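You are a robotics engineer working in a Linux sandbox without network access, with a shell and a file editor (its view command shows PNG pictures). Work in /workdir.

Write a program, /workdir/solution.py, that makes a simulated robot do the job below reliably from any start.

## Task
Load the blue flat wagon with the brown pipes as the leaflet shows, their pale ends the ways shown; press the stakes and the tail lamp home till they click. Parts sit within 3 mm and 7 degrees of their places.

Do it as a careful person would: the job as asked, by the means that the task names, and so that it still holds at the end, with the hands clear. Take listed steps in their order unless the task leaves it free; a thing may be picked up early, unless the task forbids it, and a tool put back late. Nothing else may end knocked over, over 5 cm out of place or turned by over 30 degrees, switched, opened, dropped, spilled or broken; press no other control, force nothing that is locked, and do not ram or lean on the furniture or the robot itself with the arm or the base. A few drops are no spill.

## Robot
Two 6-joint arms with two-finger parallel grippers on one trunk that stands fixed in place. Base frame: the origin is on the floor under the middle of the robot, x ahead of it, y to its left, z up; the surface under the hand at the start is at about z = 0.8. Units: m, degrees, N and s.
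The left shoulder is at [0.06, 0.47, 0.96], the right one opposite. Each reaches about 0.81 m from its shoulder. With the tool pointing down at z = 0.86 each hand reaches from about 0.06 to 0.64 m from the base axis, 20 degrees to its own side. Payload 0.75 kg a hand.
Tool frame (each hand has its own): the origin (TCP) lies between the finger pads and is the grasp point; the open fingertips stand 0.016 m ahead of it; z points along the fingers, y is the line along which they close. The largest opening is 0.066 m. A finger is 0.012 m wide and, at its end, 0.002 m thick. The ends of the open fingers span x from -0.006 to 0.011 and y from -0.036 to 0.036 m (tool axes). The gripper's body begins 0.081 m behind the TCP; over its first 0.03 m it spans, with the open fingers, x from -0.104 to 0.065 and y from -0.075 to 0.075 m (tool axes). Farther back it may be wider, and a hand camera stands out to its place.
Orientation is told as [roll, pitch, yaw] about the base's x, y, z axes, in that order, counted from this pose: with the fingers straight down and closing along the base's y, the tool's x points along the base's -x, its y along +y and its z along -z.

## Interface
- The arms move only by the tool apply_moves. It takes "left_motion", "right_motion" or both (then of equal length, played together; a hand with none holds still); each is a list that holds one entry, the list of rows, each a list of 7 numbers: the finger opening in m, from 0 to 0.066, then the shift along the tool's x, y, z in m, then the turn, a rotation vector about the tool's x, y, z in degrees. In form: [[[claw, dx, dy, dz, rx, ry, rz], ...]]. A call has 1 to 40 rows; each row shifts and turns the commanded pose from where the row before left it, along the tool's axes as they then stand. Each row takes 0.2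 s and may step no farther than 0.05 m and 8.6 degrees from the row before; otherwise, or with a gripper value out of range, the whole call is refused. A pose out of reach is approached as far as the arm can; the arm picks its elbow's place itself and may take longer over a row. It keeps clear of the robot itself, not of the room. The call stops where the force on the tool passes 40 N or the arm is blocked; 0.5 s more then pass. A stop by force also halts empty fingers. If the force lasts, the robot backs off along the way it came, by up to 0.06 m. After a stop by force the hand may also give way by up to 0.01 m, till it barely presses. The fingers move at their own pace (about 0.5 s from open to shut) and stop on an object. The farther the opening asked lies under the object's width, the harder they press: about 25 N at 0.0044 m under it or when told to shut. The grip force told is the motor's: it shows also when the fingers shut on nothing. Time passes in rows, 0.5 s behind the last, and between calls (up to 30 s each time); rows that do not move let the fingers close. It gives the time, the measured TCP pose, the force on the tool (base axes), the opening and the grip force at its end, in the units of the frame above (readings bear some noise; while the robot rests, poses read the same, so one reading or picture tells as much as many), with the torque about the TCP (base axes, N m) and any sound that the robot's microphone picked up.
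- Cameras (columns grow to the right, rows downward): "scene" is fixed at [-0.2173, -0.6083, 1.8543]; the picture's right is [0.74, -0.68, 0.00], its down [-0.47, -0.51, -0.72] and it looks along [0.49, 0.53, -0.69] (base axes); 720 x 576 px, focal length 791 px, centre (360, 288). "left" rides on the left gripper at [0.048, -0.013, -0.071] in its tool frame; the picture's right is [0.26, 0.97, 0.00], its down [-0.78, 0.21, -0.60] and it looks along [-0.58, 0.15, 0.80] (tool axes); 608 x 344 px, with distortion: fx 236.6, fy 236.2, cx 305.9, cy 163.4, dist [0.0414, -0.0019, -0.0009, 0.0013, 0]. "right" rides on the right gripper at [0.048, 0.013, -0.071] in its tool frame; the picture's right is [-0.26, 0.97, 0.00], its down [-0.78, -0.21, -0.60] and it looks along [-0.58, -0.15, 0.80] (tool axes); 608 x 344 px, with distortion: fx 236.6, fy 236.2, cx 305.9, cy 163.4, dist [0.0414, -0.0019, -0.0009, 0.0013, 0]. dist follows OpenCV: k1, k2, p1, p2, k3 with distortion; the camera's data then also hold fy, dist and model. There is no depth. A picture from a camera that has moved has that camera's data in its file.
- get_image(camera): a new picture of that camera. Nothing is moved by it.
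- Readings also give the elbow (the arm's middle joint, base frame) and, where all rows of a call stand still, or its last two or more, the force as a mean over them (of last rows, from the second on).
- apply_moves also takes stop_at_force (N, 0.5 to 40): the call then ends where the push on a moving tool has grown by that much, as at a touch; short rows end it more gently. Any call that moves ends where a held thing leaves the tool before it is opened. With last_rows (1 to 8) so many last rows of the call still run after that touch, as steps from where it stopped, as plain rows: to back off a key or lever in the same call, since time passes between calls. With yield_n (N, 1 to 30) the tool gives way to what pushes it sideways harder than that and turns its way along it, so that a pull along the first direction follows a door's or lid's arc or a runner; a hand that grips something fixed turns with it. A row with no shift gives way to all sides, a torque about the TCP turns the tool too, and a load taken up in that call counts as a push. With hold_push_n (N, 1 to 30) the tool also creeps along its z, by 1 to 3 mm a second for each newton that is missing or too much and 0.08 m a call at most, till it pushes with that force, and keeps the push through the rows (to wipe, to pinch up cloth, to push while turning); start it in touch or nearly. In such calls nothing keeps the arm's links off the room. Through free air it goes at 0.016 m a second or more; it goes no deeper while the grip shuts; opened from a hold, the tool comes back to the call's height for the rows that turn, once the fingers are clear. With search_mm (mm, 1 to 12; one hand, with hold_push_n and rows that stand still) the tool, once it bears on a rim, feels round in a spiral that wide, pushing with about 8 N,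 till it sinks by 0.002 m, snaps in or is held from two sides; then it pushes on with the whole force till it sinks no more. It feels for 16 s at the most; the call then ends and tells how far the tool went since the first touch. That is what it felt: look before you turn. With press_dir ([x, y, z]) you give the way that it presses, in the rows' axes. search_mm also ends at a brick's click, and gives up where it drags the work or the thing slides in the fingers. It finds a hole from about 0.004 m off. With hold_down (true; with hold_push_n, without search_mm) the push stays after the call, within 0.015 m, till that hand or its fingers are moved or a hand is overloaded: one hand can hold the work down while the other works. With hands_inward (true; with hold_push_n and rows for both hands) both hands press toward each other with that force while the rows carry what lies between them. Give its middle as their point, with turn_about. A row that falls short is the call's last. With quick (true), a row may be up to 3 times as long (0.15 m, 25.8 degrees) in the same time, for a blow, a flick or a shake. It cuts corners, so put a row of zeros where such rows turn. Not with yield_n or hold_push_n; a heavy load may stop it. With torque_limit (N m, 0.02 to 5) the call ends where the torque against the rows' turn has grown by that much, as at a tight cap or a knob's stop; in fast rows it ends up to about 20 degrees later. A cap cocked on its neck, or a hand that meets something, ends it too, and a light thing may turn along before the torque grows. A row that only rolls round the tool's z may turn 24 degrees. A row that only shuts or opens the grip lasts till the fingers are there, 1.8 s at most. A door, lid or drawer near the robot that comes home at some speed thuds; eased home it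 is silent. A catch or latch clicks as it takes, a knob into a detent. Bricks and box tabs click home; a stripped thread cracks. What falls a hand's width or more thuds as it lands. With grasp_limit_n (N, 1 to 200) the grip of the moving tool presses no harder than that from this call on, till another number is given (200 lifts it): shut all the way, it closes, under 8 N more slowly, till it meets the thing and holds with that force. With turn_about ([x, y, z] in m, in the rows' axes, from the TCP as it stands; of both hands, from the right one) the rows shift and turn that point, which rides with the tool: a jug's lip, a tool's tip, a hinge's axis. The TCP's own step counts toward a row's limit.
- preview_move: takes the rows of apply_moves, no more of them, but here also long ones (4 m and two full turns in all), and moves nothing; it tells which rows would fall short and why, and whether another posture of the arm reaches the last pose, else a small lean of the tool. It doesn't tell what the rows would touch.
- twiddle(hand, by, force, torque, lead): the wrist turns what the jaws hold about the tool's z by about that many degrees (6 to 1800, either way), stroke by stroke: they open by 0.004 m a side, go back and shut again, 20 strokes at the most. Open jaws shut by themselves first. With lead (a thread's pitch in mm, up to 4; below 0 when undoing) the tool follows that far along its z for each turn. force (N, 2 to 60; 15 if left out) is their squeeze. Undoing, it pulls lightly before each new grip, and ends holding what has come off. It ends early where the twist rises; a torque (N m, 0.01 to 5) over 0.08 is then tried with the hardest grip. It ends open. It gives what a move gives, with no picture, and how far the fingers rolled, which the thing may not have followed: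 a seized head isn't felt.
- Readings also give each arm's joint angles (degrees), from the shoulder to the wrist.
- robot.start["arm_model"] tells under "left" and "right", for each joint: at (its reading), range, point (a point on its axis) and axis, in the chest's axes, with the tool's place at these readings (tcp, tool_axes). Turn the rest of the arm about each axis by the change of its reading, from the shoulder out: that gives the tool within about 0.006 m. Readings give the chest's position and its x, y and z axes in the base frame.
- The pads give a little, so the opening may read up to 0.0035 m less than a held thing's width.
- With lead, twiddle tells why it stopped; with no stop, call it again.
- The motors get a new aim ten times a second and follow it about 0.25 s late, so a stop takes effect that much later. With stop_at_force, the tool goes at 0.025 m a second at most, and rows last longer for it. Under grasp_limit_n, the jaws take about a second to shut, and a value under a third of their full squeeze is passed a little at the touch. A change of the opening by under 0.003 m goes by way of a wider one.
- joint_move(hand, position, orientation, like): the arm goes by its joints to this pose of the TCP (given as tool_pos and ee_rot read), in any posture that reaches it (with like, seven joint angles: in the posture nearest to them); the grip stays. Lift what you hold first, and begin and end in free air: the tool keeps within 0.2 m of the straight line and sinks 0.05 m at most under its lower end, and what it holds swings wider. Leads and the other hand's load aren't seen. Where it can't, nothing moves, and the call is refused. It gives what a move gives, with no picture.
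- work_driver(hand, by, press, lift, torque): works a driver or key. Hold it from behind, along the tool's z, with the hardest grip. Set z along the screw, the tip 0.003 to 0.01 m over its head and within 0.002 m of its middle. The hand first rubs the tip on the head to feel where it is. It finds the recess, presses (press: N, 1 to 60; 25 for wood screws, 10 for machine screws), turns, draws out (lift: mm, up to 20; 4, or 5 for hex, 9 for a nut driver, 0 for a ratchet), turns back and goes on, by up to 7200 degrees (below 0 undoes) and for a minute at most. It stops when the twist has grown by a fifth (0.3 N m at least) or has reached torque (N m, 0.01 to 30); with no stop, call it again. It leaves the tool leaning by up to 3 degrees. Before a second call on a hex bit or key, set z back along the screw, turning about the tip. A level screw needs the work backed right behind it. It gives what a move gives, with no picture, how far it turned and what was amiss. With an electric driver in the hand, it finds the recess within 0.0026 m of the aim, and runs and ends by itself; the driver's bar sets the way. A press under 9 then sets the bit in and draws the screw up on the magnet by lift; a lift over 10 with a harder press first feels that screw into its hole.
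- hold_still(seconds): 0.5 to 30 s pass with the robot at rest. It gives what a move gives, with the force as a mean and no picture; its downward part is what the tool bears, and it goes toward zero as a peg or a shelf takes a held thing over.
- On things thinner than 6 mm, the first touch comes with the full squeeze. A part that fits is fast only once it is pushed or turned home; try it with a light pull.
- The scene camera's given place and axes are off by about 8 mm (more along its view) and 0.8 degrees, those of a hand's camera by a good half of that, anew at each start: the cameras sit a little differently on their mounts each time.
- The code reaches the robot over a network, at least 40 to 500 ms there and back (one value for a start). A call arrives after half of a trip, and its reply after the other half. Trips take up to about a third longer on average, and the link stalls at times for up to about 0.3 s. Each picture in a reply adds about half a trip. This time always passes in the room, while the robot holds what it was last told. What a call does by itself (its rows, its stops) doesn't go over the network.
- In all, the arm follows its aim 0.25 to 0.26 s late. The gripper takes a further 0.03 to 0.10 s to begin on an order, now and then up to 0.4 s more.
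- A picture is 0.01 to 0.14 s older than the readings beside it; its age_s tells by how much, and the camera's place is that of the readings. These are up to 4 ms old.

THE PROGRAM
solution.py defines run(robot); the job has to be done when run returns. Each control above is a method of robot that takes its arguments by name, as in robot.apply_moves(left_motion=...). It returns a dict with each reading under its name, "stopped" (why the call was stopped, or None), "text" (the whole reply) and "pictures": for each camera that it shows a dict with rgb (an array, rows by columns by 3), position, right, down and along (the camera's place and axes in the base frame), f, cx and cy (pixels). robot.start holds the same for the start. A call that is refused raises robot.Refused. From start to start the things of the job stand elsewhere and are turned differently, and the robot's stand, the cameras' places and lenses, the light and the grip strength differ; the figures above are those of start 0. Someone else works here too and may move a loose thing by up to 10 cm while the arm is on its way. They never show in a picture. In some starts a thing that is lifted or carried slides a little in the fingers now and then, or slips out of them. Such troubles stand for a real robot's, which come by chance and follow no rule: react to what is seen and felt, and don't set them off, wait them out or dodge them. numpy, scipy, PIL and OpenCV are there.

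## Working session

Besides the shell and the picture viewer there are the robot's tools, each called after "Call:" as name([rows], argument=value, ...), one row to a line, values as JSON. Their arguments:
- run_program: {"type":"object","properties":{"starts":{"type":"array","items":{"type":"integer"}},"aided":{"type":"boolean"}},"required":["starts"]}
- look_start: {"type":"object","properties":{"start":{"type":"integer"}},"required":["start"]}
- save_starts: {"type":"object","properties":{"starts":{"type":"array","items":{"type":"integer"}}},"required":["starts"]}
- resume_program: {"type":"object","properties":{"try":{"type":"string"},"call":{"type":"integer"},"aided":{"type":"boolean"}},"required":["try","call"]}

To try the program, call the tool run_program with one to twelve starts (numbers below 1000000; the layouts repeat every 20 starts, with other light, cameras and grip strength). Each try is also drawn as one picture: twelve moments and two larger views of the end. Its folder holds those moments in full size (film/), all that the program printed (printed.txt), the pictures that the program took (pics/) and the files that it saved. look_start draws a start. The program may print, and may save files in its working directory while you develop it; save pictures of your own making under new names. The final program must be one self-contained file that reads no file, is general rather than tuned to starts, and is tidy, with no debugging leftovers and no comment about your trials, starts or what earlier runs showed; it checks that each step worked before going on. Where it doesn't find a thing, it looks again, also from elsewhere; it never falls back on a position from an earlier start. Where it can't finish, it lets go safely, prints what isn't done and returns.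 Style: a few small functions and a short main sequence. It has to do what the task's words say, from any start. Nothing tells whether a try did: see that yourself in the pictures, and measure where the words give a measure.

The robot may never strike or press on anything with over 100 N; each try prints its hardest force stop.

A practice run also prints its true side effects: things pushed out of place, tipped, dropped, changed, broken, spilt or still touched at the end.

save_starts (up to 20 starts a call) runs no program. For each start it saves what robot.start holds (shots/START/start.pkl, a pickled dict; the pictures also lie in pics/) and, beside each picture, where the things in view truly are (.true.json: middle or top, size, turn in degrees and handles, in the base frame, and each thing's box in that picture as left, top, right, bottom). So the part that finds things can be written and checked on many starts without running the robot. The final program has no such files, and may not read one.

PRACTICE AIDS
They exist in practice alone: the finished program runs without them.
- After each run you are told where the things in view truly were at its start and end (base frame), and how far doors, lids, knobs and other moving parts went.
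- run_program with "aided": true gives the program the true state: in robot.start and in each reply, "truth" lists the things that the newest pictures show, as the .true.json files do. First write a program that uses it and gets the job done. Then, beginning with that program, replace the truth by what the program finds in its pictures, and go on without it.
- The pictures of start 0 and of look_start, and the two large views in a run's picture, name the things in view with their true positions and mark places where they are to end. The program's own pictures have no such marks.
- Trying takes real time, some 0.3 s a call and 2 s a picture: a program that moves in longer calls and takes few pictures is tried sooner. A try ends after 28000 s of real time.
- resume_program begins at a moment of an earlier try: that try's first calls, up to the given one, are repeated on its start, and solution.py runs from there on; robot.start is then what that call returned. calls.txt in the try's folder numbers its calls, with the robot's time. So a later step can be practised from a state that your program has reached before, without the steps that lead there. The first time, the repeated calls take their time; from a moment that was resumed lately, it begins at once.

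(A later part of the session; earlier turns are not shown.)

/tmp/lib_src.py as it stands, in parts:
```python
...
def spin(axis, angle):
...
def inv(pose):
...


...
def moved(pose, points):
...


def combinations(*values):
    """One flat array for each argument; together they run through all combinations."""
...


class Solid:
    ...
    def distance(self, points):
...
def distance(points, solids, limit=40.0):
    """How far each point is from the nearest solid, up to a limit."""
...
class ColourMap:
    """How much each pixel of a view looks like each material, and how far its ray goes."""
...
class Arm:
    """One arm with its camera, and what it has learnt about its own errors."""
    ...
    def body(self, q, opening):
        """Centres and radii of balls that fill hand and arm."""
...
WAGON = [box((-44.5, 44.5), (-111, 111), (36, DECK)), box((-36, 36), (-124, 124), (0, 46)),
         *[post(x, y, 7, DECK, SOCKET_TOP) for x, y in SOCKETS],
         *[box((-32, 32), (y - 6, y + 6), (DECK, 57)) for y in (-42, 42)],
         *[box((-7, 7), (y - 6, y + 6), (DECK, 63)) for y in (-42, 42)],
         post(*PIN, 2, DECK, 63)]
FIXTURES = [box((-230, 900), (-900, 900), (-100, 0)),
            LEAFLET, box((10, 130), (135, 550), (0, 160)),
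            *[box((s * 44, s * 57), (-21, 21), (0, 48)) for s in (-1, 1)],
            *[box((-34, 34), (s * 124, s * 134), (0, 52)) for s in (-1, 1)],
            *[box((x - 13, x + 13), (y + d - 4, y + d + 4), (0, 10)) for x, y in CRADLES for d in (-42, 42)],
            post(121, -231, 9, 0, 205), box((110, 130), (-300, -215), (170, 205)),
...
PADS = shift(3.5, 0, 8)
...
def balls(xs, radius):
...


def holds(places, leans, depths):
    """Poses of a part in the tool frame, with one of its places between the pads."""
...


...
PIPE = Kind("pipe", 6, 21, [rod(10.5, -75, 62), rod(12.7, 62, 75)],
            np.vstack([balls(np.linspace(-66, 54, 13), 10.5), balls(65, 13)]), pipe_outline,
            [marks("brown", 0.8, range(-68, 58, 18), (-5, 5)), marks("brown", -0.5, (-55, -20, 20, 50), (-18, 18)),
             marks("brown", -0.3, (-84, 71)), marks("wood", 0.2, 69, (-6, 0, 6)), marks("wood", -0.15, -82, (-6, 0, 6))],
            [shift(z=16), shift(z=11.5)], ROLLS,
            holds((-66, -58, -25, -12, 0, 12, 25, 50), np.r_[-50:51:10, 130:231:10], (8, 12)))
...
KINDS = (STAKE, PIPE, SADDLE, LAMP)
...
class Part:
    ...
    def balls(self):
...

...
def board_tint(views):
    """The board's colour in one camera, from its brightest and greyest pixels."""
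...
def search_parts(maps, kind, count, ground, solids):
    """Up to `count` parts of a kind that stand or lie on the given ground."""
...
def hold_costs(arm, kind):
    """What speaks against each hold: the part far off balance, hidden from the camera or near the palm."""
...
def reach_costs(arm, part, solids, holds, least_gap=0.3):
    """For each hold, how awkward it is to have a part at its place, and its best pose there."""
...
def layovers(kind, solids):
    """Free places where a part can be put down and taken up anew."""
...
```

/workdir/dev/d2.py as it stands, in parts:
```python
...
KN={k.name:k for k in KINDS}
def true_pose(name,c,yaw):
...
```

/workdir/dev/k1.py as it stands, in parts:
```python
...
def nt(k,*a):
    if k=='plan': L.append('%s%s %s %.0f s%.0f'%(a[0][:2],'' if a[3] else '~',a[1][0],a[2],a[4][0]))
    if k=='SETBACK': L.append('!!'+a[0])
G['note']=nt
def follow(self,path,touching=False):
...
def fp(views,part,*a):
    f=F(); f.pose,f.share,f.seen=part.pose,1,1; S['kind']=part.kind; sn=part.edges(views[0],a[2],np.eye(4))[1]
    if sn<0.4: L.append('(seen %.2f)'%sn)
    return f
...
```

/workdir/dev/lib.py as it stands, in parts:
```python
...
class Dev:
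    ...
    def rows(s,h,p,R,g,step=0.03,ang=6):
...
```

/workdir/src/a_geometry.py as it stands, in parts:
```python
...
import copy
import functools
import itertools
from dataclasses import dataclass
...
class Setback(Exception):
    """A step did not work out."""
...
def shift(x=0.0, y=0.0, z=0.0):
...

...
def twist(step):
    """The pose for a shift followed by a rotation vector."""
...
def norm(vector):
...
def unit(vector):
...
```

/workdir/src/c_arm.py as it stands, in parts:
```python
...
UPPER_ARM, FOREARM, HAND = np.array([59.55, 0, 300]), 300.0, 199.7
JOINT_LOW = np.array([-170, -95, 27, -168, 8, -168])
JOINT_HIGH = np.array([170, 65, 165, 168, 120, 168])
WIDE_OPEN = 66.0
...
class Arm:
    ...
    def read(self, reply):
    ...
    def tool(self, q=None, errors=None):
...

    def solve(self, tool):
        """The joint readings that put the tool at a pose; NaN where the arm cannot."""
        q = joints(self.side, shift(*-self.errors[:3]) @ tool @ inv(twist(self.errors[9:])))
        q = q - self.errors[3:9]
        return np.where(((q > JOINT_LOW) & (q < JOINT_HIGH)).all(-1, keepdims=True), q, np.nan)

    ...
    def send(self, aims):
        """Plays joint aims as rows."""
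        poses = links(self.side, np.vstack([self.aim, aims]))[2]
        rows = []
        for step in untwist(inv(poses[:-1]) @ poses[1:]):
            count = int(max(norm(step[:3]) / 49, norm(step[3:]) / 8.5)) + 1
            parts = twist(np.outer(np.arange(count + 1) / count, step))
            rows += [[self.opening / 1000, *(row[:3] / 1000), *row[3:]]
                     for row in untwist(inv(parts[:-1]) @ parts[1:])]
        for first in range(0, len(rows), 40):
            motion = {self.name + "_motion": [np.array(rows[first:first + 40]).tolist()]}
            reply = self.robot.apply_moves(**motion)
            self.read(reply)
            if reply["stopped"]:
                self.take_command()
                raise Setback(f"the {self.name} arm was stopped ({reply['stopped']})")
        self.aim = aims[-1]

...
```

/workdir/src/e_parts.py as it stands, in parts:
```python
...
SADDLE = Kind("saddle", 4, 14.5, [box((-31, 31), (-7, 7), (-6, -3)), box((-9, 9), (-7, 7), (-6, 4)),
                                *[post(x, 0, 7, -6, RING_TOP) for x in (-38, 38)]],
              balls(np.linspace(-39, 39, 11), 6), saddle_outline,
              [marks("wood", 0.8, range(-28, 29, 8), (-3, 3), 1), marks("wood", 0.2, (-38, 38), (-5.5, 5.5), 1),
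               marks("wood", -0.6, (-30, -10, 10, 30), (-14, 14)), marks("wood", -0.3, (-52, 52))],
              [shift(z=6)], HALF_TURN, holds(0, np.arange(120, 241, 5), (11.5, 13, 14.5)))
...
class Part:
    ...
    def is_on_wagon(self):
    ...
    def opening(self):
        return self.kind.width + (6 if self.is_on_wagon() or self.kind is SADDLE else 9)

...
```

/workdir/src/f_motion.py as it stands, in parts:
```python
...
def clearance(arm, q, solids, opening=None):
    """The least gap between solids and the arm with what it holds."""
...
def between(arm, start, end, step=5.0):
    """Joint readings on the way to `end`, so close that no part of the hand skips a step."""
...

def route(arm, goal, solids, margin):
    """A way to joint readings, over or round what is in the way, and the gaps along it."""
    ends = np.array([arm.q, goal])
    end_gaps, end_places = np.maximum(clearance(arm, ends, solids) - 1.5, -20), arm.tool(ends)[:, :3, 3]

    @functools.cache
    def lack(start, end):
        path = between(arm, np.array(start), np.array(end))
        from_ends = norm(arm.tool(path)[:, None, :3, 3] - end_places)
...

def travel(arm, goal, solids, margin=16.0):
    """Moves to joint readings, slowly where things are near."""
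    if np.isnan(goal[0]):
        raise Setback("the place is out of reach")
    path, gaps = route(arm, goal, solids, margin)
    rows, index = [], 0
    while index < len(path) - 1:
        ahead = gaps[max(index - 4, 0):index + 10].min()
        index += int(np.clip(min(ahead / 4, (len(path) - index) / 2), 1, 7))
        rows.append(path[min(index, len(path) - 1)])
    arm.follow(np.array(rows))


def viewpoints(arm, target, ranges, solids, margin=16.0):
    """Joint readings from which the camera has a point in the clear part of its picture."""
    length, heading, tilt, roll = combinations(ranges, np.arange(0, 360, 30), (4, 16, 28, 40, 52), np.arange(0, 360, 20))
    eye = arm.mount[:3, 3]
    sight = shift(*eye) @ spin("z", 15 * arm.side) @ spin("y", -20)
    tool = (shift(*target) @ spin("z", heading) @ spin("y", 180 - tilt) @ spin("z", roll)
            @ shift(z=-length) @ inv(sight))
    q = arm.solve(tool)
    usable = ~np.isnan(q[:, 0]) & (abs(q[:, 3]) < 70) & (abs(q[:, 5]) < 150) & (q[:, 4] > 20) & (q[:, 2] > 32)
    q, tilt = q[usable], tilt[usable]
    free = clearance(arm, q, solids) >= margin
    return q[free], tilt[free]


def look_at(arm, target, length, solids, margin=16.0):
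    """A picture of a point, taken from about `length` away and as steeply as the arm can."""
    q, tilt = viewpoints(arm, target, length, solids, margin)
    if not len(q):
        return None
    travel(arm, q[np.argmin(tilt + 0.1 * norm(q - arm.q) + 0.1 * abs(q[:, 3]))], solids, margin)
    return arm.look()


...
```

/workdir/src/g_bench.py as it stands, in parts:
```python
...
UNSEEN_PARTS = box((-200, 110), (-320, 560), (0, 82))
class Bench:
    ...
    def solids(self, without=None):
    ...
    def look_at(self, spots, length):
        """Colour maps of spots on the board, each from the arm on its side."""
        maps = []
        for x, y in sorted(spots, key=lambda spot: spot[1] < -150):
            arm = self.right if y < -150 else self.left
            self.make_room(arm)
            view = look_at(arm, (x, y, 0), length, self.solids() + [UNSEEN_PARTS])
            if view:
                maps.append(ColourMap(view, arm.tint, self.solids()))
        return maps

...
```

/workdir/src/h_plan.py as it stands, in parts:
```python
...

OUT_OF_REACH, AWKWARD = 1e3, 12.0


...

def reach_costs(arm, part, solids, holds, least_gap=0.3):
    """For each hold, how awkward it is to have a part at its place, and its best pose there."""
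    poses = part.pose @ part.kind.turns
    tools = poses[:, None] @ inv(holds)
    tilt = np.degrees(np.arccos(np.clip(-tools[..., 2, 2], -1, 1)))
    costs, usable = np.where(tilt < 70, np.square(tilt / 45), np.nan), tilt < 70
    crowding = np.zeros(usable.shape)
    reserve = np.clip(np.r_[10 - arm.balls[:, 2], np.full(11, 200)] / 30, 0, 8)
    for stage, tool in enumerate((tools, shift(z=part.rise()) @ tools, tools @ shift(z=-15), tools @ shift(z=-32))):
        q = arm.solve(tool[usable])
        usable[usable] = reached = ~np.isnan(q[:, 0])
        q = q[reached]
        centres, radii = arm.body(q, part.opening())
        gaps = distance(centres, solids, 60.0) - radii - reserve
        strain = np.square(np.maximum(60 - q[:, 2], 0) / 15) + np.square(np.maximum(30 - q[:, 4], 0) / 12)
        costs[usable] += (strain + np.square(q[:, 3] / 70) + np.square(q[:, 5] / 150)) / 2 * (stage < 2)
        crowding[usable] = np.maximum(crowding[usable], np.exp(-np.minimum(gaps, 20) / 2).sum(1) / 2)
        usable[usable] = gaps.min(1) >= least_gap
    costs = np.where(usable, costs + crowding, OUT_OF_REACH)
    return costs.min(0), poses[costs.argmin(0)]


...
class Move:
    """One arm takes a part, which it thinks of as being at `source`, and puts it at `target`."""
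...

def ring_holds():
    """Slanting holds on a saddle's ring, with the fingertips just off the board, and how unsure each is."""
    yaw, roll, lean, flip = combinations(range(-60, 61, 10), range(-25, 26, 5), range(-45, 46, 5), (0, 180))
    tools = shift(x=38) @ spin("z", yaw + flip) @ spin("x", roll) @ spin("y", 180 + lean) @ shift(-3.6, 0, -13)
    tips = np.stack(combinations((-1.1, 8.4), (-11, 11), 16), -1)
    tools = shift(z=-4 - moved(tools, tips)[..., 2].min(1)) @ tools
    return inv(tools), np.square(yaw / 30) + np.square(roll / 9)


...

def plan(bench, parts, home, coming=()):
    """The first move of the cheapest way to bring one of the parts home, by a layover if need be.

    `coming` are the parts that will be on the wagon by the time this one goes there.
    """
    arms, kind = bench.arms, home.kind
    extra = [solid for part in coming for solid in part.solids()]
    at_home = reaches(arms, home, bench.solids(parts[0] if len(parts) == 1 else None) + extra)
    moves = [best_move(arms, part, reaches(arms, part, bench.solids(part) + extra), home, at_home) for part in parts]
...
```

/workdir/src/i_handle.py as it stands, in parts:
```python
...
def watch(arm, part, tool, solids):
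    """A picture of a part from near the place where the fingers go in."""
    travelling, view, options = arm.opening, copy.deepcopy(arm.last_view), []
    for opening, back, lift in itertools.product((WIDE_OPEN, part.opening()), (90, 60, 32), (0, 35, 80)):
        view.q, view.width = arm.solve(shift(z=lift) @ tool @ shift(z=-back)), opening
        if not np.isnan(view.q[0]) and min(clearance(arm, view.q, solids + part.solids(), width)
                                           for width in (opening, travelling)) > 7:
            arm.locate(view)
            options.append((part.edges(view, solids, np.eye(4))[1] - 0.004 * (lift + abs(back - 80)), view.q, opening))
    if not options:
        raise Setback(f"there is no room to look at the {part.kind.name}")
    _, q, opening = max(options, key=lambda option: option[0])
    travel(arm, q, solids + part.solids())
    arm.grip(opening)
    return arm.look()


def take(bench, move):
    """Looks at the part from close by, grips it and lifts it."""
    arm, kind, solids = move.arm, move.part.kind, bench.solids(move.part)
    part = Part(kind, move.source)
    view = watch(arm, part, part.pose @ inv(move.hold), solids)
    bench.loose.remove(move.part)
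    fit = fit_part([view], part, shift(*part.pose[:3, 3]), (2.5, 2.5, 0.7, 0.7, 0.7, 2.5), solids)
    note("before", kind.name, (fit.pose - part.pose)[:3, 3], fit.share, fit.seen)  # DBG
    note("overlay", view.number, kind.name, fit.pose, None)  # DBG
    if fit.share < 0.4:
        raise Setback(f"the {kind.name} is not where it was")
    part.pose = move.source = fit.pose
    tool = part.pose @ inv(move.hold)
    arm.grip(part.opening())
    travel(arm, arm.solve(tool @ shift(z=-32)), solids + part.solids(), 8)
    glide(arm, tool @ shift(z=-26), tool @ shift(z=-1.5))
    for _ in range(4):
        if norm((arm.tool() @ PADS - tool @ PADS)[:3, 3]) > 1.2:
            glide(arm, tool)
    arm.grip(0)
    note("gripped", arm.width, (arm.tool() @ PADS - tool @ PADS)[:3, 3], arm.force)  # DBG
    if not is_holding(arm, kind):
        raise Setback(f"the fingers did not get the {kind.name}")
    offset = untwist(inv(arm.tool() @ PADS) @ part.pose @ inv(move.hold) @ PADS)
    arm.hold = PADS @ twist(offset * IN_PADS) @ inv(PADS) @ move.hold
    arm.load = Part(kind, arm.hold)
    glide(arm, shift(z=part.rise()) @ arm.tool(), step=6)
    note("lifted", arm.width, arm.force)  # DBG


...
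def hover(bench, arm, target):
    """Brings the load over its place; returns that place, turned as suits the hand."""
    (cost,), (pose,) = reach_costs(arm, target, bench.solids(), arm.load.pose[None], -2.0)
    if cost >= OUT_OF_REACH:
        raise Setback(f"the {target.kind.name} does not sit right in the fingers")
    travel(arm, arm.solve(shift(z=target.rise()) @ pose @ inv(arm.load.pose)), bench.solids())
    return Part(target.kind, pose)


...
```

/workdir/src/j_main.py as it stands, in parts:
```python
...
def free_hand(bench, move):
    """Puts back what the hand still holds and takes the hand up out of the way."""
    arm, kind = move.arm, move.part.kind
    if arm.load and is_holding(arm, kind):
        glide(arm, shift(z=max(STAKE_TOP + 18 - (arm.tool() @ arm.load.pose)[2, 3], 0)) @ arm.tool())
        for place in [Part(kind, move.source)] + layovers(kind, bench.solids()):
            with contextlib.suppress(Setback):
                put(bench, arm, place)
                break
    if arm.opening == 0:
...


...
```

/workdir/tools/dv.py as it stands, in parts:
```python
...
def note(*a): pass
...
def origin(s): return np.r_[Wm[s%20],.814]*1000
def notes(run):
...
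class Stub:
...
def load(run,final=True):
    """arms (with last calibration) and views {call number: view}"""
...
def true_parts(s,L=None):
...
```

```bash
cd /workdir; python - <<'E'
p='/workdir/src/f_motion.py'; s=open(p).read()
a=s.index('def route('); b=s.index('def travel(')
s=s[:a]+'''def branch_out(arm, goal, is_free):
    """Grows ways from both ends, first straight up and then ever more at random, until they meet."""
    trees, chance = ([[arm.q]], [[goal]]), np.random.default_rng(0)
    for attempt in range(1200):
        own, other = trees[attempt % 2], trees[1 - attempt % 2]
        slack, wildness = min(attempt / 700, 0.6), np.clip((attempt - 8) / 30, 0, 1)
        branch = own[int(len(own) * chance.random() ** (0.6 * wildness + 1e-6))]
        step, turn = wildness * chance.normal(size=(2, 3))
        step = unit(Z + 1.5 * step) * (35 + 30 * wildness * chance.uniform(-1, 1))
        via = arm.solve(shift(*step) @ arm.tool(branch[-1]) @ twist((0, 0, 0, *(7 * turn))))
        if not np.isnan(via[0]) and is_free(branch[-1], via, slack):
            own.append(branch + [via])
            for mate in (other[-1], min(other, key=lambda way: norm(way[-1] - via))):
                if is_free(via, mate[-1], slack):
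                    return (own[-1] + mate[::-1])[::-1 if attempt % 2 else 1], slack
    raise Setback("there is no free way")


def route(arm, goal, solids, margin):
    """Joint readings on a way that keeps clear of solids, less so only near its ends."""
    ends = np.array([arm.q, goal])
    end_gaps, end_places = clearance(arm, ends, solids) - 1.5, arm.tool(ends)[:, :3, 3]

    def is_free(start, end, slack):
        path = between(arm, start, end)
        for q in (path[::-6], path):
            wanted = np.minimum(margin, (end_gaps + 0.15 * norm(arm.tool(q)[:, None, :3, 3] - end_places)).min(1))
            if (clearance(arm, q, solids) < wanted - slack * np.maximum(wanted, 3)).any():
                return False
        return True

    stops, slack = ([arm.q, goal], 0) if is_free(arm.q, goal, 0) else branch_out(arm, goal, is_free)
    legs = []
    while len(stops) > 1:
        far = next(k for k in range(len(stops) - 1, 0, -1) if k == 1 or is_free(stops[0], stops[k], slack))
        legs.append(between(arm, stops[0], stops[far]))
        stops = stops[far:]
    note("route", len(legs), slack) if slack > 0.1 else None  # DBG
    return legs


'''+s[b:]
a=s.index('    path, gaps = route('); b=s.index('def viewpoints(')
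s=s[:a]+'''    rows = []
    for path in route(arm, goal, solids, margin):
        gaps, index = clearance(arm, path, solids), -1
        while index < len(path) - 1:
            ahead = gaps[max(index - 4, 0):index + 10].min()
            index += int(np.clip(min(ahead / 4, (len(path) - index) / 2, len(rows) + 2), 1, 7))
            rows.append(path[index])
    arm.follow(np.array(rows))


'''+s[b:]
open(p,'w').write(s)
p='/workdir/src/a_geometry.py'; s=open(p).read()
s=s.replace("import functools\n","")
open(p,'w').write(s)
p='/workdir/src/c_arm.py'; s=open(p).read()
s=s.replace("JOINT_LOW = np.array([-170, -95, 27, -168, 8, -168])\nJOINT_HIGH = np.array([170, 65, 165, 168, 120, 168])","JOINT_LOW = np.array([-170, -95, 24, -170, 7, -172])\nJOINT_HIGH = np.array([170, 68, 165, 170, 122, 172])")
s=s.replace('''    def solve(self, tool):
        """The joint readings that put the tool at a pose; NaN where the arm cannot."""''','''    def solve(self, tool, reserve=0.0):
        """The joint readings that put the tool at a pose; NaN where the arm cannot."""''')
s=s.replace("((q > JOINT_LOW) & (q < JOINT_HIGH))","((q > JOINT_LOW + reserve) & (q < JOINT_HIGH - reserve))")
open(p,'w').write(s)
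p='/workdir/src/h_plan.py'; s=open(p).read()
s=s.replace("q = arm.solve(tool[usable])","q = arm.solve(tool[usable], 7.0 if least_gap > -1 or len(holds) > 1 else 2.0)")
open(p,'w').write(s)
p='/workdir/src/i_handle.py'; s=open(p).read()
s=s.replace("for width in (opening, travelling)) > 7:","for width in (opening, travelling)) > 5:")
s=s.replace('''    if not options:
        raise Setback(f"there is no room to look at the {part.kind.name}")
''','''    if not options:
        return look_at(arm, part.pose[:3, 3], (150, 190, 230), solids + part.solids())
''')
s=s.replace('''    if fit.share < 0.4:
        raise Setback(f"the {kind.name} is not where it was")''','''    if fit.share < 0.4:
        raise Setback(f"the {kind.name} is not where it was")''')
open(p,'w').write(s)
p='/workdir/src/f_motion.py'; s=open(p).read()
s=s.replace('''    if not len(q):
        return None
    travel(arm, q[np.argmin''','''    if not len(q):
        raise Setback("there is no room to look")
    travel(arm, q[np.argmin''')
open(p,'w').write(s)
p='/workdir/src/g_bench.py'; s=open(p).read()
s=s.replace('''            view = look_at(arm, (x, y, 0), length, self.solids() + [UNSEEN_PARTS])
            if view:
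                maps''','''            with contextlib.suppress(Setback):
                view = look_at(arm, (x, y, 0), length, self.solids() + [UNSEEN_PARTS])
                maps''')
open(p,'w').write(s)
E
python - <<'E'
import sys; sys.path.insert(0,'/workdir/tools')
from dv import *
print(Stub(0).start['arm_model']['left']['range'])
for run in sorted(os.listdir('/workdir/runs')):
    if run.startswith(('008','009','01')):
        F=[r for r in notes(run) if r[0]=='follow']; r=min(F,key=lambda r:r[2][2]); print(run,r[2],r[4]-r[2])
E
export OMP_NUM_THREADS=1 OPENBLAS_NUM_THREADS=1; cd dev; sed -i "s/    if k=='SETBACK'/    if k=='route': L.append('R%d:%.1f'%a)\n    if k=='SETBACK'/" k1.py; (python k1.py 0 12 19 > /tmp/k1a.txt 2>&1 &  python k1.py 3 8 13 > /tmp/k1b.txt 2>&1; wait); cat /tmp/k1a.txt /tmp/k1b.txt
```

```text
[[-175.0, 175.0], [-104.0, 70.0], [0.0, 0.0], [2.0, 178.0], [-175.0, 175.0], [-105.0, 126.0], [-175.0, 175.0]]
008_start0 [  59.93   55.22   35.24  -25.88   65.82 -135.59] [-0.08  0.6  -1.89  0.19  0.12 -0.09]
008_start11 [35.69 55.53 29.71  2.2  55.05 -4.88] [-0.09 -0.3   0.74  0.05 -0.29  0.04]
008_start13 [  47.35   52.96   33.35  -21.18   84.77 -120.17] [-0.03  0.36 -0.88 -0.14  0.84 -0.05]
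008_start5 [39.49 32.12 45.62 14.96 92.14 95.93] [-0.02  0.13 -0.32 -0.22  0.15  0.08]
008_start8 [  33.88   48.31   34.9    -8.14   80.36 -114.48] [ 0.03  0.11 -0.32 -0.04  0.24 -0.1 ]
009_start13 [ 55.  25.  60.   4.  55. -10.] [-0.03  0.11 -0.13  0.26 -0.48 -0.02]
010_start3 [ 52.14  38.66  33.23  10.02  82.56 104.9 ] [-0.02 -0.51  0.39 -0.25 -0.14  0.25]
011_start3 [ 52.29  38.37  33.96   9.69  82.03 104.98] [-0.08 -0.44  0.26  0.12 -0.8   0.08]
011_start4 [ 34.47  48.42  32.74  20.98  86.98 -53.2 ] [ 0.09 -0.28  0.19 -0.09 -0.1  -0.07]
012_start3 [ 52.26  38.45  33.79   9.79  82.18 104.94] [-0.03 -0.29 -0.1   0.23 -0.15 -0.33]
012_start4 [  59.28   55.21   32.32  -23.59   68.99 -131.94] [-0.11 -0.24  0.18  0.05  0.06  0.14]
0 34s sim673 n68 sa~ l 9 s37|sa~ r 18 s41|//|st l 1 s0|st l 0 s-0|R3:0.1|st l 0 s-0|st l 0 s0|pi l 7 s24|pi l 4 s-66|sa l 4 s-3|sa l 3 s-1|pi r 6 s-67|(seen 0.38)|(seen 0.38)|pi r 5 s-1|sa l 4 s-3|sa l 3 s-1|pi r 6 s3|R2:0.1|R4:0.1|pi r 4 s0|R2:0.2|R3:0.1|la~ l 5 s7|la r 1 s4
12 29s sim635 n66 sa~ r 15 s37|R3:0.3|//|st l 1 s0|st l 0 s-0|R3:0.1|st l 0 s-0|st l 0 s0|pi l 7 s24|pi l 4 s-66|sa l 4 s-3|sa l 4 s-1|pi r 6 s-67|(seen 0.37)|(seen 0.37)|pi r 5 s-1|sa l 4 s-3|sa l 3 s-1|pi r 6 s3|R2:0.1|R4:0.1|pi r 4 s0|R2:0.2|R3:0.1|la~ l 5 s7|la r 1 s4
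19 29s sim590 n64 sa~ r 7 s41|//|st l 0 s0|st l 0 s0|R2:0.1|st l 0 s0|R1:0.1|st l 0 s0|pi l 1 s0|pi l 2 s0|sa l 3 s-1|sa l 3 s-1|pi l 4 s-1|pi l 3 s0|sa l 3 s-1|sa l 3 s-2|pi l 4 s-1|pi r 5 s-0|R2:0.2|R3:0.1|la l 4 s4
3 32s sim591 n64 sa~ l 9 s0|//|st l 1 s-0|st l 0 s0|R1:0.1|st l 0 s0|st l 0 s0|R1:0.1|pi l 4 s-1|pi l 3 s-66|sa l 4 s-2|sa l 3 s-1|pi r 5 s-66|(seen 0.37)|(seen 0.37)|pi r 4 s-0|sa l 4 s-2|sa l 3 s-1|pi r 4 s-0|R3:0.1|pi r 3 s12|la l 7 s4
8 29s sim638 n68 sa~ l 4 s36|R3:0.1|sa~ l 7 s36|//|st l 1 s0|st l 0 s-0|st l 0 s0|st l 0 s0|pi l 2 s12|pi l 2 s0|sa l 3 s-2|sa l 3 s-1|pi l 4 s-1|pi l 4 s-1|sa l 3 s-2|sa l 3 s-1|pi l 6 s23|pi~ r 8 s1|pi l 1 s0|la l 4 s4
13 32s sim526 n58 sa~ l 10 s0|pi l 1001 s-0|!!no pipe can be brought to its place|//|st l 2 s0|st l 2 s0|st l 1 s0|st l 0 s0|pi~ l 11 s-2|pi l 4 s0|pi l 5 s-14|sa l 6 s-4|sa l 4 s-2|pi r 7 s-68|R3:0.2|pi r 7 s10|sa l 6 s-4|sa l 4 s-2|pi l 9 s-59|pi~ r 1000 s0|END no pipe can be brought to its place
```

```bash
cd /workdir; cat > dev/p5.py <<'E'
import sys; sys.path.insert(0,'/workdir/tools'); sys.path.insert(0,'/workdir/dev')
from d2 import *
s=13
arms=[Arm(Stub(s),h) for h in('left','right')]
for a in arms: a.errors[:3]=a.shoulder-origin(s)
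parts=[Part(KN[n],true_pose(n,c,y)) for n,c,y,t in true_parts(s)]
for p in parts:
    if p.kind is PIPE and p.pose[0,3]>80:
        sol=FIXTURES+WAGON+[x for o in parts if o is not p for x in o.solids()]
        print(p.pose[:3,3],p.pose[:3,0],[t for n,c,y,t in true_parts(s) if norm(c-p.pose[:3,3])<1])
        for arm in arms:
            c,ps=reach_costs(arm,p,sol,PIPE.holds,-4); hc=hold_costs(arm,PIPE); b=np.argsort(c+hc)[:3]
            for i in b:
                t=ps[i]@inv(PIPE.holds[i]); print(arm.name,'%.1f %.1f'%(c[i],hc[i]),(inv(PIPE.holds[i])@PADS)[:3,3],t[:3,2],t[:3,0],arm.solve(t).round())
        print([l.pose[:3,3].tolist() for l in layovers(PIPE,sol)])
E
python dev/p5.py
```

```text
[ 93. -52.  11.] [0.28 0.96 0.  ] [{'name': 'brown pipe', 'centre': [0.635, 0.044, 0.825], 'size': [0.15, 0.025, 0.026], 'yaw': 74.0, 'tilt': 0, 'foot_top_z': [0.812, 0.838], 'box': [259, 243, 317, 280]}]
left 1000.0 0.0 [ 0.  0. -0.] [ 0.14  0.48 -0.87] [-0.24 -0.83 -0.5 ] [nan nan nan nan nan nan]
left 1000.0 0.0 [0. 0. 0.] [ 0.18  0.62 -0.77] [-0.21 -0.74 -0.64] [nan nan nan nan nan nan]
left 1000.0 0.0 [-0.  0.  0.] [-0.18 -0.62  0.77] [0.21 0.74 0.64] [nan nan nan nan nan nan]
right 1000.0 0.0 [ 0.  0. -0.] [ 0.14  0.48 -0.87] [-0.24 -0.83 -0.5 ] [nan nan nan nan nan nan]
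right 1000.0 0.0 [0. 0. 0.] [ 0.18  0.62 -0.77] [-0.21 -0.74 -0.64] [nan nan nan nan nan nan]
right 1000.0 0.0 [-0.  0.  0.] [-0.18 -0.62  0.77] [0.21 0.74 0.64] [nan nan nan nan nan nan]
[[-170.0, 420.0, 11.5], [-170.0, 420.0, 11.5], [-170.0, 500.0, 11.5], [-170.0, 500.0, 11.5], [-114.0, 500.0, 11.5], [-114.0, 500.0, 11.5]]
[  87. -249.   11.] [ 0.82 -0.57  0.  ] [{'name': 'brown pipe', 'centre': [0.629, -0.153, 0.825], 'size': [0.15, 0.025, 0.026], 'yaw': -35.0, 'tilt': 0, 'foot_top_z': [0.812, 0.838], 'box': [331, 196, 369, 242]}]
left 1000.0 0.0 [ 0.  0. -0.] [ 0.41 -0.29 -0.87] [-0.71  0.5  -0.5 ] [nan nan nan nan nan nan]
left 1000.0 0.0 [0. 0. 0.] [ 0.53 -0.37 -0.77] [-0.63  0.44 -0.64] [nan nan nan nan nan nan]
left 1000.0 0.0 [-0.  0.  0.] [-0.53  0.37  0.77] [ 0.63 -0.44  0.64] [nan nan nan nan nan nan]
right 2.2 1.8 [-27.     0.    -3.46] [ 0.51 -0.14 -0.85] [ 0.65 -0.58  0.49] [ 40.  55.  51. -31.  58. -89.]
right 2.2 1.8 [-27.     0.     3.46] [ 0.51 -0.14 -0.85] [-0.65  0.58 -0.49] [ 39.  55.  50. -30.  59.  90.]
right 2.4 1.9 [-26.37   0.    -3.76] [ 0.39 -0.04 -0.92] [ 0.73 -0.6   0.33] [  36.   56.   46.  -17.   62. -100.]
[[-170.0, 420.0, 11.5], [-170.0, 420.0, 11.5], [-170.0, 500.0, 11.5], [-170.0, 500.0, 11.5], [73.0, -224.0, 16.0], [73.0, -224.0, 16.0], [26.0, -224.0, 16.0], [26.0, -224.0, 16.0], [-114.0, 500.0, 11.5], [-114.0, 500.0, 11.5]]
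```

```bash
cd /workdir; cat > dev/p6.py <<'E'
import sys; sys.path.insert(0,'/workdir/tools'); sys.path.insert(0,'/workdir/dev')
from d2 import *
s=13
arms=[Arm(Stub(s),h) for h in('left','right')]
for a in arms: a.errors[:3]=a.shoulder-origin(s)
parts=[Part(KN[n],true_pose(n,c,y)) for n,c,y,t in true_parts(s)]
p=[p for p in parts if p.kind is PIPE and p.pose[0,3]>90][0]
sol=FIXTURES+WAGON+[x for o in parts if o is not p for x in o.solids()]
for yaws in ((0,),(-20,20),(-40,40)):
  for arm in arms:
    pl,y,r,l,f=combinations((-71,-62,-45,45,58,70),yaws,np.arange(-48,49,6),np.arange(-65,66,5),(0,180))
    T=shift(x=pl)@spin('z',y)@spin('x',r)@spin('y',180+l)@spin('z',f)@shift(-3.5,0,-13); tools=p.pose@T
    q=arm.solve(np.stack([tools,tools@shift(z=-15),tools@shift(z=-32),shift(z=24)@tools]),7)
    u=~np.isnan(q).any((0,2))&(tools[:,2,2]<-0.3)
    if not u.any(): continue
    c,rr=arm.body(q[:,u],28); g=distance(c,sol,60.)-rr-np.clip(np.r_[10-arm.balls[:,2],np.full(11,200)]/30,0,8); gm=g.min((0,2))
    for b in np.argsort(-gm)[:2]:
        k=g[:,b].min(0).argmin(); print(arm.name,'%.1f'%gm[b],'ball',k,c[g[:,b,k].argmin(),b,k].round(),np.c_[pl,y,r,l,f][u][b],q[0,u][b].round())
E
python dev/p6.py
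```

```text
left -14.2 ball 72 [12. 47. 73.] [ 70.   0. -30.  10. 180.] [ 31.  60.  41.   3.  48. -80.]
left -15.0 ball 72 [12. 44. 72.] [ 58.   0. -30.  15. 180.] [ 30.  60.  41.  11.  47. -85.]
right -8.5 ball 58 [  32. -135.   51.] [-71.   0. -12. -45. 180.] [ 32.  59.  49.  38.  36. 109.]
right -9.1 ball 58 [  33. -131.   53.] [-71.   0. -12. -40. 180.] [ 34.  61.  44.  27.  41. 120.]
left -4.9 ball 72 [19. 64. 72.] [ 70. -20. -30.   0. 180.] [ 31.  61.  38.   3.  52. -97.]
left -9.7 ball 78 [16. 56. 73.] [ 70.  20. -24.  20. 180.] [ 30.  61.  38.   5.  51. -62.]
right -4.7 ball 72 [  93. -221.  100.] [-71. -20.  12. -50.   0.] [ 32.  59.  51.  49.  34. -50.]
right -5.7 ball 52 [  32. -137.   33.] [-71.  20. -30. -35. 180.] [33. 59. 49. 32. 34. 89.]
left -8.6 ball 72 [27. 81. 68.] [ 70. -40. -30. -10. 180.] [  30.   59.   42.    4.   48. -115.]
left -8.6 ball 72 [24. 70. 68.] [ 58. -40. -30. -10. 180.] [  32.   60.   40.    3.   49. -113.]
right -2.0 ball 0 [  65. -127.   -1.] [-71.  40. -36. -20. 180.] [34. 60. 43. 22. 40. 82.]
right -2.2 ball 5 [  65. -127.   -1.] [-71.  40. -36. -25.   0.] [  33.   61.   43.   30.   41. -106.]
```

```bash
cd /workdir; python - <<'E'
p='src/h_plan.py'; s=open(p).read()
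a=s.index('def ring_holds('); b=s.index('def plan(')
s=s[:a]+'''def slanting_holds(kind):
    """Holds at the very end of a part that do not meet it squarely, and how unsure each is."""
    if kind is PIPE:
        place, yaw, lean, flip = combinations((-71, 56), range(-20, 21, 10), range(-60, 61, 5), (0, 180))
        return shift(3.6, 0, 15) @ spin("z", flip) @ spin("y", lean) @ spin("z", yaw) @ shift(x=-place), np.square(yaw / 8)
    yaw, roll, lean, flip = combinations(range(-60, 61, 10), range(-25, 26, 5), range(-45, 46, 5), (0, 180))
    tools = shift(x=38) @ spin("z", yaw + flip) @ spin("x", roll) @ spin("y", 180 + lean) @ shift(-3.6, 0, -13)
    tips = np.stack(combinations((-1.1, 8.4), (-11, 11), 16), -1)
    tools = shift(z=-4 - moved(tools, tips)[..., 2].min(1)) @ tools
    return inv(tools), np.square(yaw / 30) + np.square(roll / 9)


def dig_out(bench, part):
    """Moves into the open for a part that is hemmed in, brushing its neighbours if need be."""
    kind, solids, moves = part.kind, bench.solids(part), []
    for arm in bench.arms:
        holds, doubts = slanting_holds(kind) if kind in (PIPE, SADDLE) else (kind.holds, hold_costs(arm, kind))
        picks, sources = reach_costs(arm, part, solids, holds, 4.5)
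        good = np.argsort(picks + doubts)[:20]
        for spot in layovers(kind, solids):
            costs = (picks + doubts)[good] + reach_costs(arm, spot, solids, holds[good])[0]
            best = good[costs.argmin()]
            moves.append(Move(costs.min(), arm, part, holds[best], sources[best], spot))
    return moves


'''+s[b:]
s=s.replace("def reach_costs(arm, part, solids, holds, least_gap=0.3):","def reach_costs(arm, part, solids, holds, leeway=0.0):")
s=s.replace("q = arm.solve(tool[usable], 7.0 if least_gap > -1 or len(holds) > 1 else 2.0)","q = arm.solve(tool[usable], JOINT_RESERVE * (1 - 0.6 * (len(holds) == 1)))")
s=s.replace("gaps.min(1) >= least_gap","gaps.min(1) > 0.3 - leeway")
s=s.replace("OUT_OF_REACH, AWKWARD = 1e3, 12.0","OUT_OF_REACH, AWKWARD = 1e3, 12.0\nJOINT_RESERVE = np.array([3, 4, 7, 3, 4, 4])")
open(p,'w').write(s)
p='src/i_handle.py'; s=open(p).read()
s=s.replace("arm.load.pose[None], -2.0)","arm.load.pose[None], 2.5)")
open(p,'w').write(s)
p='src/e_parts.py'; s=open(p).read()
s=s.replace('''        return self.kind.width + (6 if self.is_on_wagon() or self.kind is SADDLE else 9)''','''        return self.kind.width + (6 if self.is_on_wagon() or self.kind is SADDLE or self.pose[0, 3] > 80 else 9)''')
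open(p,'w').write(s)
E
export OMP_NUM_THREADS=1 OPENBLAS_NUM_THREADS=1; cd dev; sed -i "s/\[:420\]/[:330]/; s/    if k=='route'.*//; s/    if sn<0.4/    if sn<0.3/" k1.py; (python k1.py 13 1 2 5 6 7 > /tmp/k1a.txt 2>&1 &  python k1.py 9 10 11 14 15 16 17 18 > /tmp/k1b.txt 2>&1; wait); cat /tmp/k1a.txt /tmp/k1b.txt | sed 's/|st l [0-9] s-*0//g'
```

```text
13 39s sim681 n70 sa~ l 10 s0|pi~ l 1001 s59|!!no pipe can be brought to its place|//|pi~ l 11 s-2|pi l 4 s0|pi l 5 s-14|sa l 6 s-4|sa l 4 s-2|pi r 7 s-68|pi r 7 s10|sa l 6 s-4|sa l 4 s-2|pi l 9 s-59|pi~ r 15 s-76|pi l 2 s0|la~ l 5 s7|la r 2 s4
1 30s sim628 n66 sa~ l 10 s39|//|pi l 7 s24|pi l 4 s-66|sa l 4 s-3|sa l 4 s2|pi r 6 s-67|pi r 5 s-1|sa l 6 s-3|sa l 3 s-2|pi r 6 s3|pi r 4 s0|la~ l 5 s7|la r 1 s4
2 28s sim600 n66 //|pi l 5 s11|pi l 3 s-1|sa l 4 s-3|sa l 3 s-2|pi l 8 s24|pi l 7 s-2|sa l 4 s-3|sa l 3 s-2|pi~ r 6 s0|pi l 1 s-0|pi~ r 8 s12|pi l 1 s-0|la l 9 s4
5 28s sim545 n62 //|pi l 4 s-1|pi l 3 s-66|sa l 4 s-2|sa l 3 s0|pi r 5 s-66|pi r 4 s-0|sa l 4 s-2|sa l 3 s-1|pi r 4 s-0|pi r 3 s12|la r 6 s4
6 30s sim635 n66 sa~ r 10 s39|//|pi l 7 s24|pi l 4 s-66|sa l 4 s-3|sa l 6 s-1|pi r 6 s-67|pi r 5 s-1|sa l 4 s-3|sa l 3 s-1|pi r 6 s3|pi r 4 s0|la~ l 5 s7|la r 1 s4
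7 30s sim573 n64 sa~ l 9 s38|//|pi l 7 s24|pi l 4 s-66|sa l 4 s-3|sa l 4 s-1|pi r 6 s-67|pi r 5 s-1|sa l 4 s-3|sa l 3 s-1|pi r 6 s14|pi r 5 s2|la r 7 s4
9 35s sim568 n64 sa~ r 4 s40|//|pi l 4 s-1|pi l 3 s-66|sa l 3 s-2|sa l 3 s-1|pi r 5 s-66|pi r 4 s-0|sa l 4 s-2|sa l 3 s-1|pi r 4 s-0|pi r 3 s12|la r 3 s4
10 35s sim581 n64 sa~ l 5 s38|//|pi l 4 s-1|pi l 3 s-66|sa l 3 s-2|sa l 3 s-1|pi r 5 s-66|pi r 4 s-0|sa l 4 s-2|sa l 3 s-2|pi r 4 s-0|pi r 3 s12|la r 2 s4
11 40s sim759 n74 //|pi~ l 13 s-14|pi l 6 s0|pi l 6 s-14|sa l 8 s-5|sa l 5 s-3|pi~ r 11 s1|pi l 6 s0|pi~ r 9 s0|pi l 4 s2|sa l 8 s-5|sa l 5 s-3|pi~ r 9 s1|pi l 3 s-1|pi~ r 9 s1|pi l 2 s-0|la~ l 7 s7|la r 4 s4
14 33s sim592 n64 sa~ l 5 s36|//|pi l 1 s0|pi l 2 s0|sa l 3 s-2|sa l 4 s1|pi l 3 s12|pi l 3 s0|sa l 3 s-1|sa l 3 s-2|pi l 4 s-1|pi r 5 s-0|la l 4 s4
15 30s sim605 n66 //|pi l 5 s11|pi l 3 s-1|sa l 4 s-3|sa l 3 s-2|pi l 8 s24|pi l 7 s-2|sa l 4 s-3|sa l 3 s-2|pi~ r 6 s0|pi l 1 s-0|pi~ r 8 s12|pi l 1 s-0|la l 10 s4
16 27s sim419 n48 sa~ l 9 s1|//|pi l 4 s-1|pi l 3 s-66|sa l 3 s-2|sa l 3 s-1|pi r 5 s-66|pi r 4 s-0|sa l 4 s-2|END no saddle is to be found
17 29s sim589 n64 sa~ l 9 s0|//|pi l 3 s12|pi l 3 s-1|sa l 3 s-2|sa l 3 s-1|pi l 5 s-1|pi l 5 s-13|sa l 3 s-2|sa l 3 s-1|pi l 7 s23|pi r 7 s3|la l 5 s4
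18 31s sim614 n66 sa~ l 9 s1|//|pi l 7 s24|pi l 4 s-66|sa l 4 s-3|sa l 3 s-1|pi r 6 s-67|pi r 5 s-1|sa l 4 s-3|sa l 3 s-2|pi r 6 s3|pi r 4 s0|la~ l 5 s7|la r 1 s4
```

```bash
cd /workdir; cat > dev/s1.py <<'E'
# search test with false-positive margin on recorded surveys
import sys; sys.path.insert(0,'/workdir/tools'); sys.path.insert(0,'/workdir/dev')
import dv; from d2 import *
F=[]
dv.__dict__['note']=lambda k,*a: F.append(a) if k=='found' else None
for run in sys.argv[1:]:
    A,V,N=load(run); s=int(run.split('start')[1]); last=40 if run.startswith('008') else 70
    ns=[r[2]['n'] for r in N[:next((i for i,r in enumerate(N) if r[0]=='found'),len(N))] if r[0]=='view']
    maps=[]
    for h in A:
        vs=[V[n] for n in ns if V[n].arm==h][:16]
        if vs: t=board_tint(vs); maps+=[ColourMap(v,t,FIXTURES+WAGON) for v in vs]
    ground=np.stack(combinations(np.arange(-195,150,3),np.arange(-330,560,3),0),-1); ground=ground[distance(ground+5*Z,FIXTURES+WAGON)>0]
    T=true_parts(s); F.clear(); t0=time.time(); found=[]
    for k in KINDS: found+=search_parts(maps,k,k.count,ground,FIXTURES+WAGON+[x for p in found for x in p.solids()])
    n0=len(F)
    for k in KINDS: search_parts(maps,k,1,ground,FIXTURES+WAGON+[x for p in found for x in p.solids()])
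    d=lambda f:min([norm(c-f[1]) for n,c,y,t in T if n==f[0]] or [-1])
    print(run,len(maps),'%.0fs'%(time.time()-t0),'TRUE',' '.join('%s %.0f/%.2f/%.2f'%(f[0][:2],d(f),f[3],f[4]) for f in F[:n0]))
    print('    EXTRA',' '.join('%s(%.0f,%.0f) %.2f/%.2f/%.2f'%(f[0][:2],*f[1][:2],*f[3:6]) for f in F[n0:]))
E
export OMP_NUM_THREADS=1 OPENBLAS_NUM_THREADS=1; python dev/s1.py 008_start0 008_start8 008_start11 008_start13 012_start3 012_start4
```

```text
008_start0 28 10s TRUE st 1/0.95/0.59 st 1/0.93/0.60 st 1/0.90/0.52 st 2/0.90/0.57 pi 1/0.84/0.69 pi 1/0.82/0.71 pi 1/0.80/0.65 pi 1/0.78/0.69 pi 1/0.77/0.69 pi 1/0.75/0.67 sa 2/0.93/0.64 sa 1/0.92/0.58 sa 2/0.89/0.69 sa 1/0.84/0.66 la 1/1.04/0.64
    EXTRA 
008_start8 29 11s TRUE st 1/0.94/0.54 st 1/0.89/0.55 st 3/0.84/0.59 st 2/0.77/0.50 pi 2/0.85/0.71 pi 1/0.85/0.71 pi 1/0.85/0.60 pi 0/0.84/0.66 pi 1/0.84/0.73 pi 1/0.80/0.72 sa 2/0.93/0.65 sa 1/0.91/0.60 sa 2/0.88/0.66 sa 2/0.78/0.64 la 2/1.01/0.64
    EXTRA 
008_start11 16 7s TRUE st 2/0.97/0.58 st 2/0.83/0.58 st 2/0.81/0.52 st 2/0.68/0.50 pi 1/0.73/0.71 pi 46/0.69/0.51 pi 1/0.69/0.67 pi 1/0.69/0.68 pi 1/0.63/0.66 pi 1/0.57/0.71 sa 1/0.85/0.64 sa 1/0.82/0.63 sa 1/0.66/0.58 sa 1/0.64/0.57 la 2/1.03/0.64
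    EXTRA sa(-188,-236) 0.41/0.13/1.00 la(156,68) 0.45/0.13/0.85
008_start13 29 10s TRUE st 1/0.96/0.54 st 1/0.94/0.50 st 1/0.88/0.47 st 4/0.74/0.43 pi 4/0.94/0.66 pi 2/0.88/0.68 pi 1/0.86/0.63 pi 1/0.83/0.67 pi 2/0.78/0.69 pi 1/0.73/0.65 sa 1/0.95/0.71 sa 1/0.89/0.61 sa 1/0.88/0.67 sa 2/0.81/0.70 la 2/0.97/0.60
    EXTRA 
012_start3 26 10s TRUE st 1/0.93/0.60 st 1/0.85/0.56 st 1/0.81/0.52 st 1/0.77/0.53 pi 2/0.86/0.65 pi 1/0.85/0.70 pi 1/0.84/0.73 pi 1/0.81/0.69 pi 1/0.78/0.68 pi 0/0.75/0.70 sa 1/0.94/0.58 sa 1/0.93/0.65 sa 2/0.93/0.63 sa 1/0.89/0.66 la 1/0.97/0.55
    EXTRA 
012_start4 26 10s TRUE st 2/0.98/0.50 st 1/0.92/0.48 st 1/0.83/0.47 st 1/0.68/0.47 pi 1/0.92/0.69 pi 1/0.89/0.70 pi 2/0.87/0.68 pi 1/0.87/0.64 pi 1/0.86/0.66 pi 1/0.86/0.65 sa 1/0.94/0.60 sa 1/0.92/0.61 sa 1/0.90/0.50 sa 1/0.88/0.61 la 3/1.02/0.61
    EXTRA 
```

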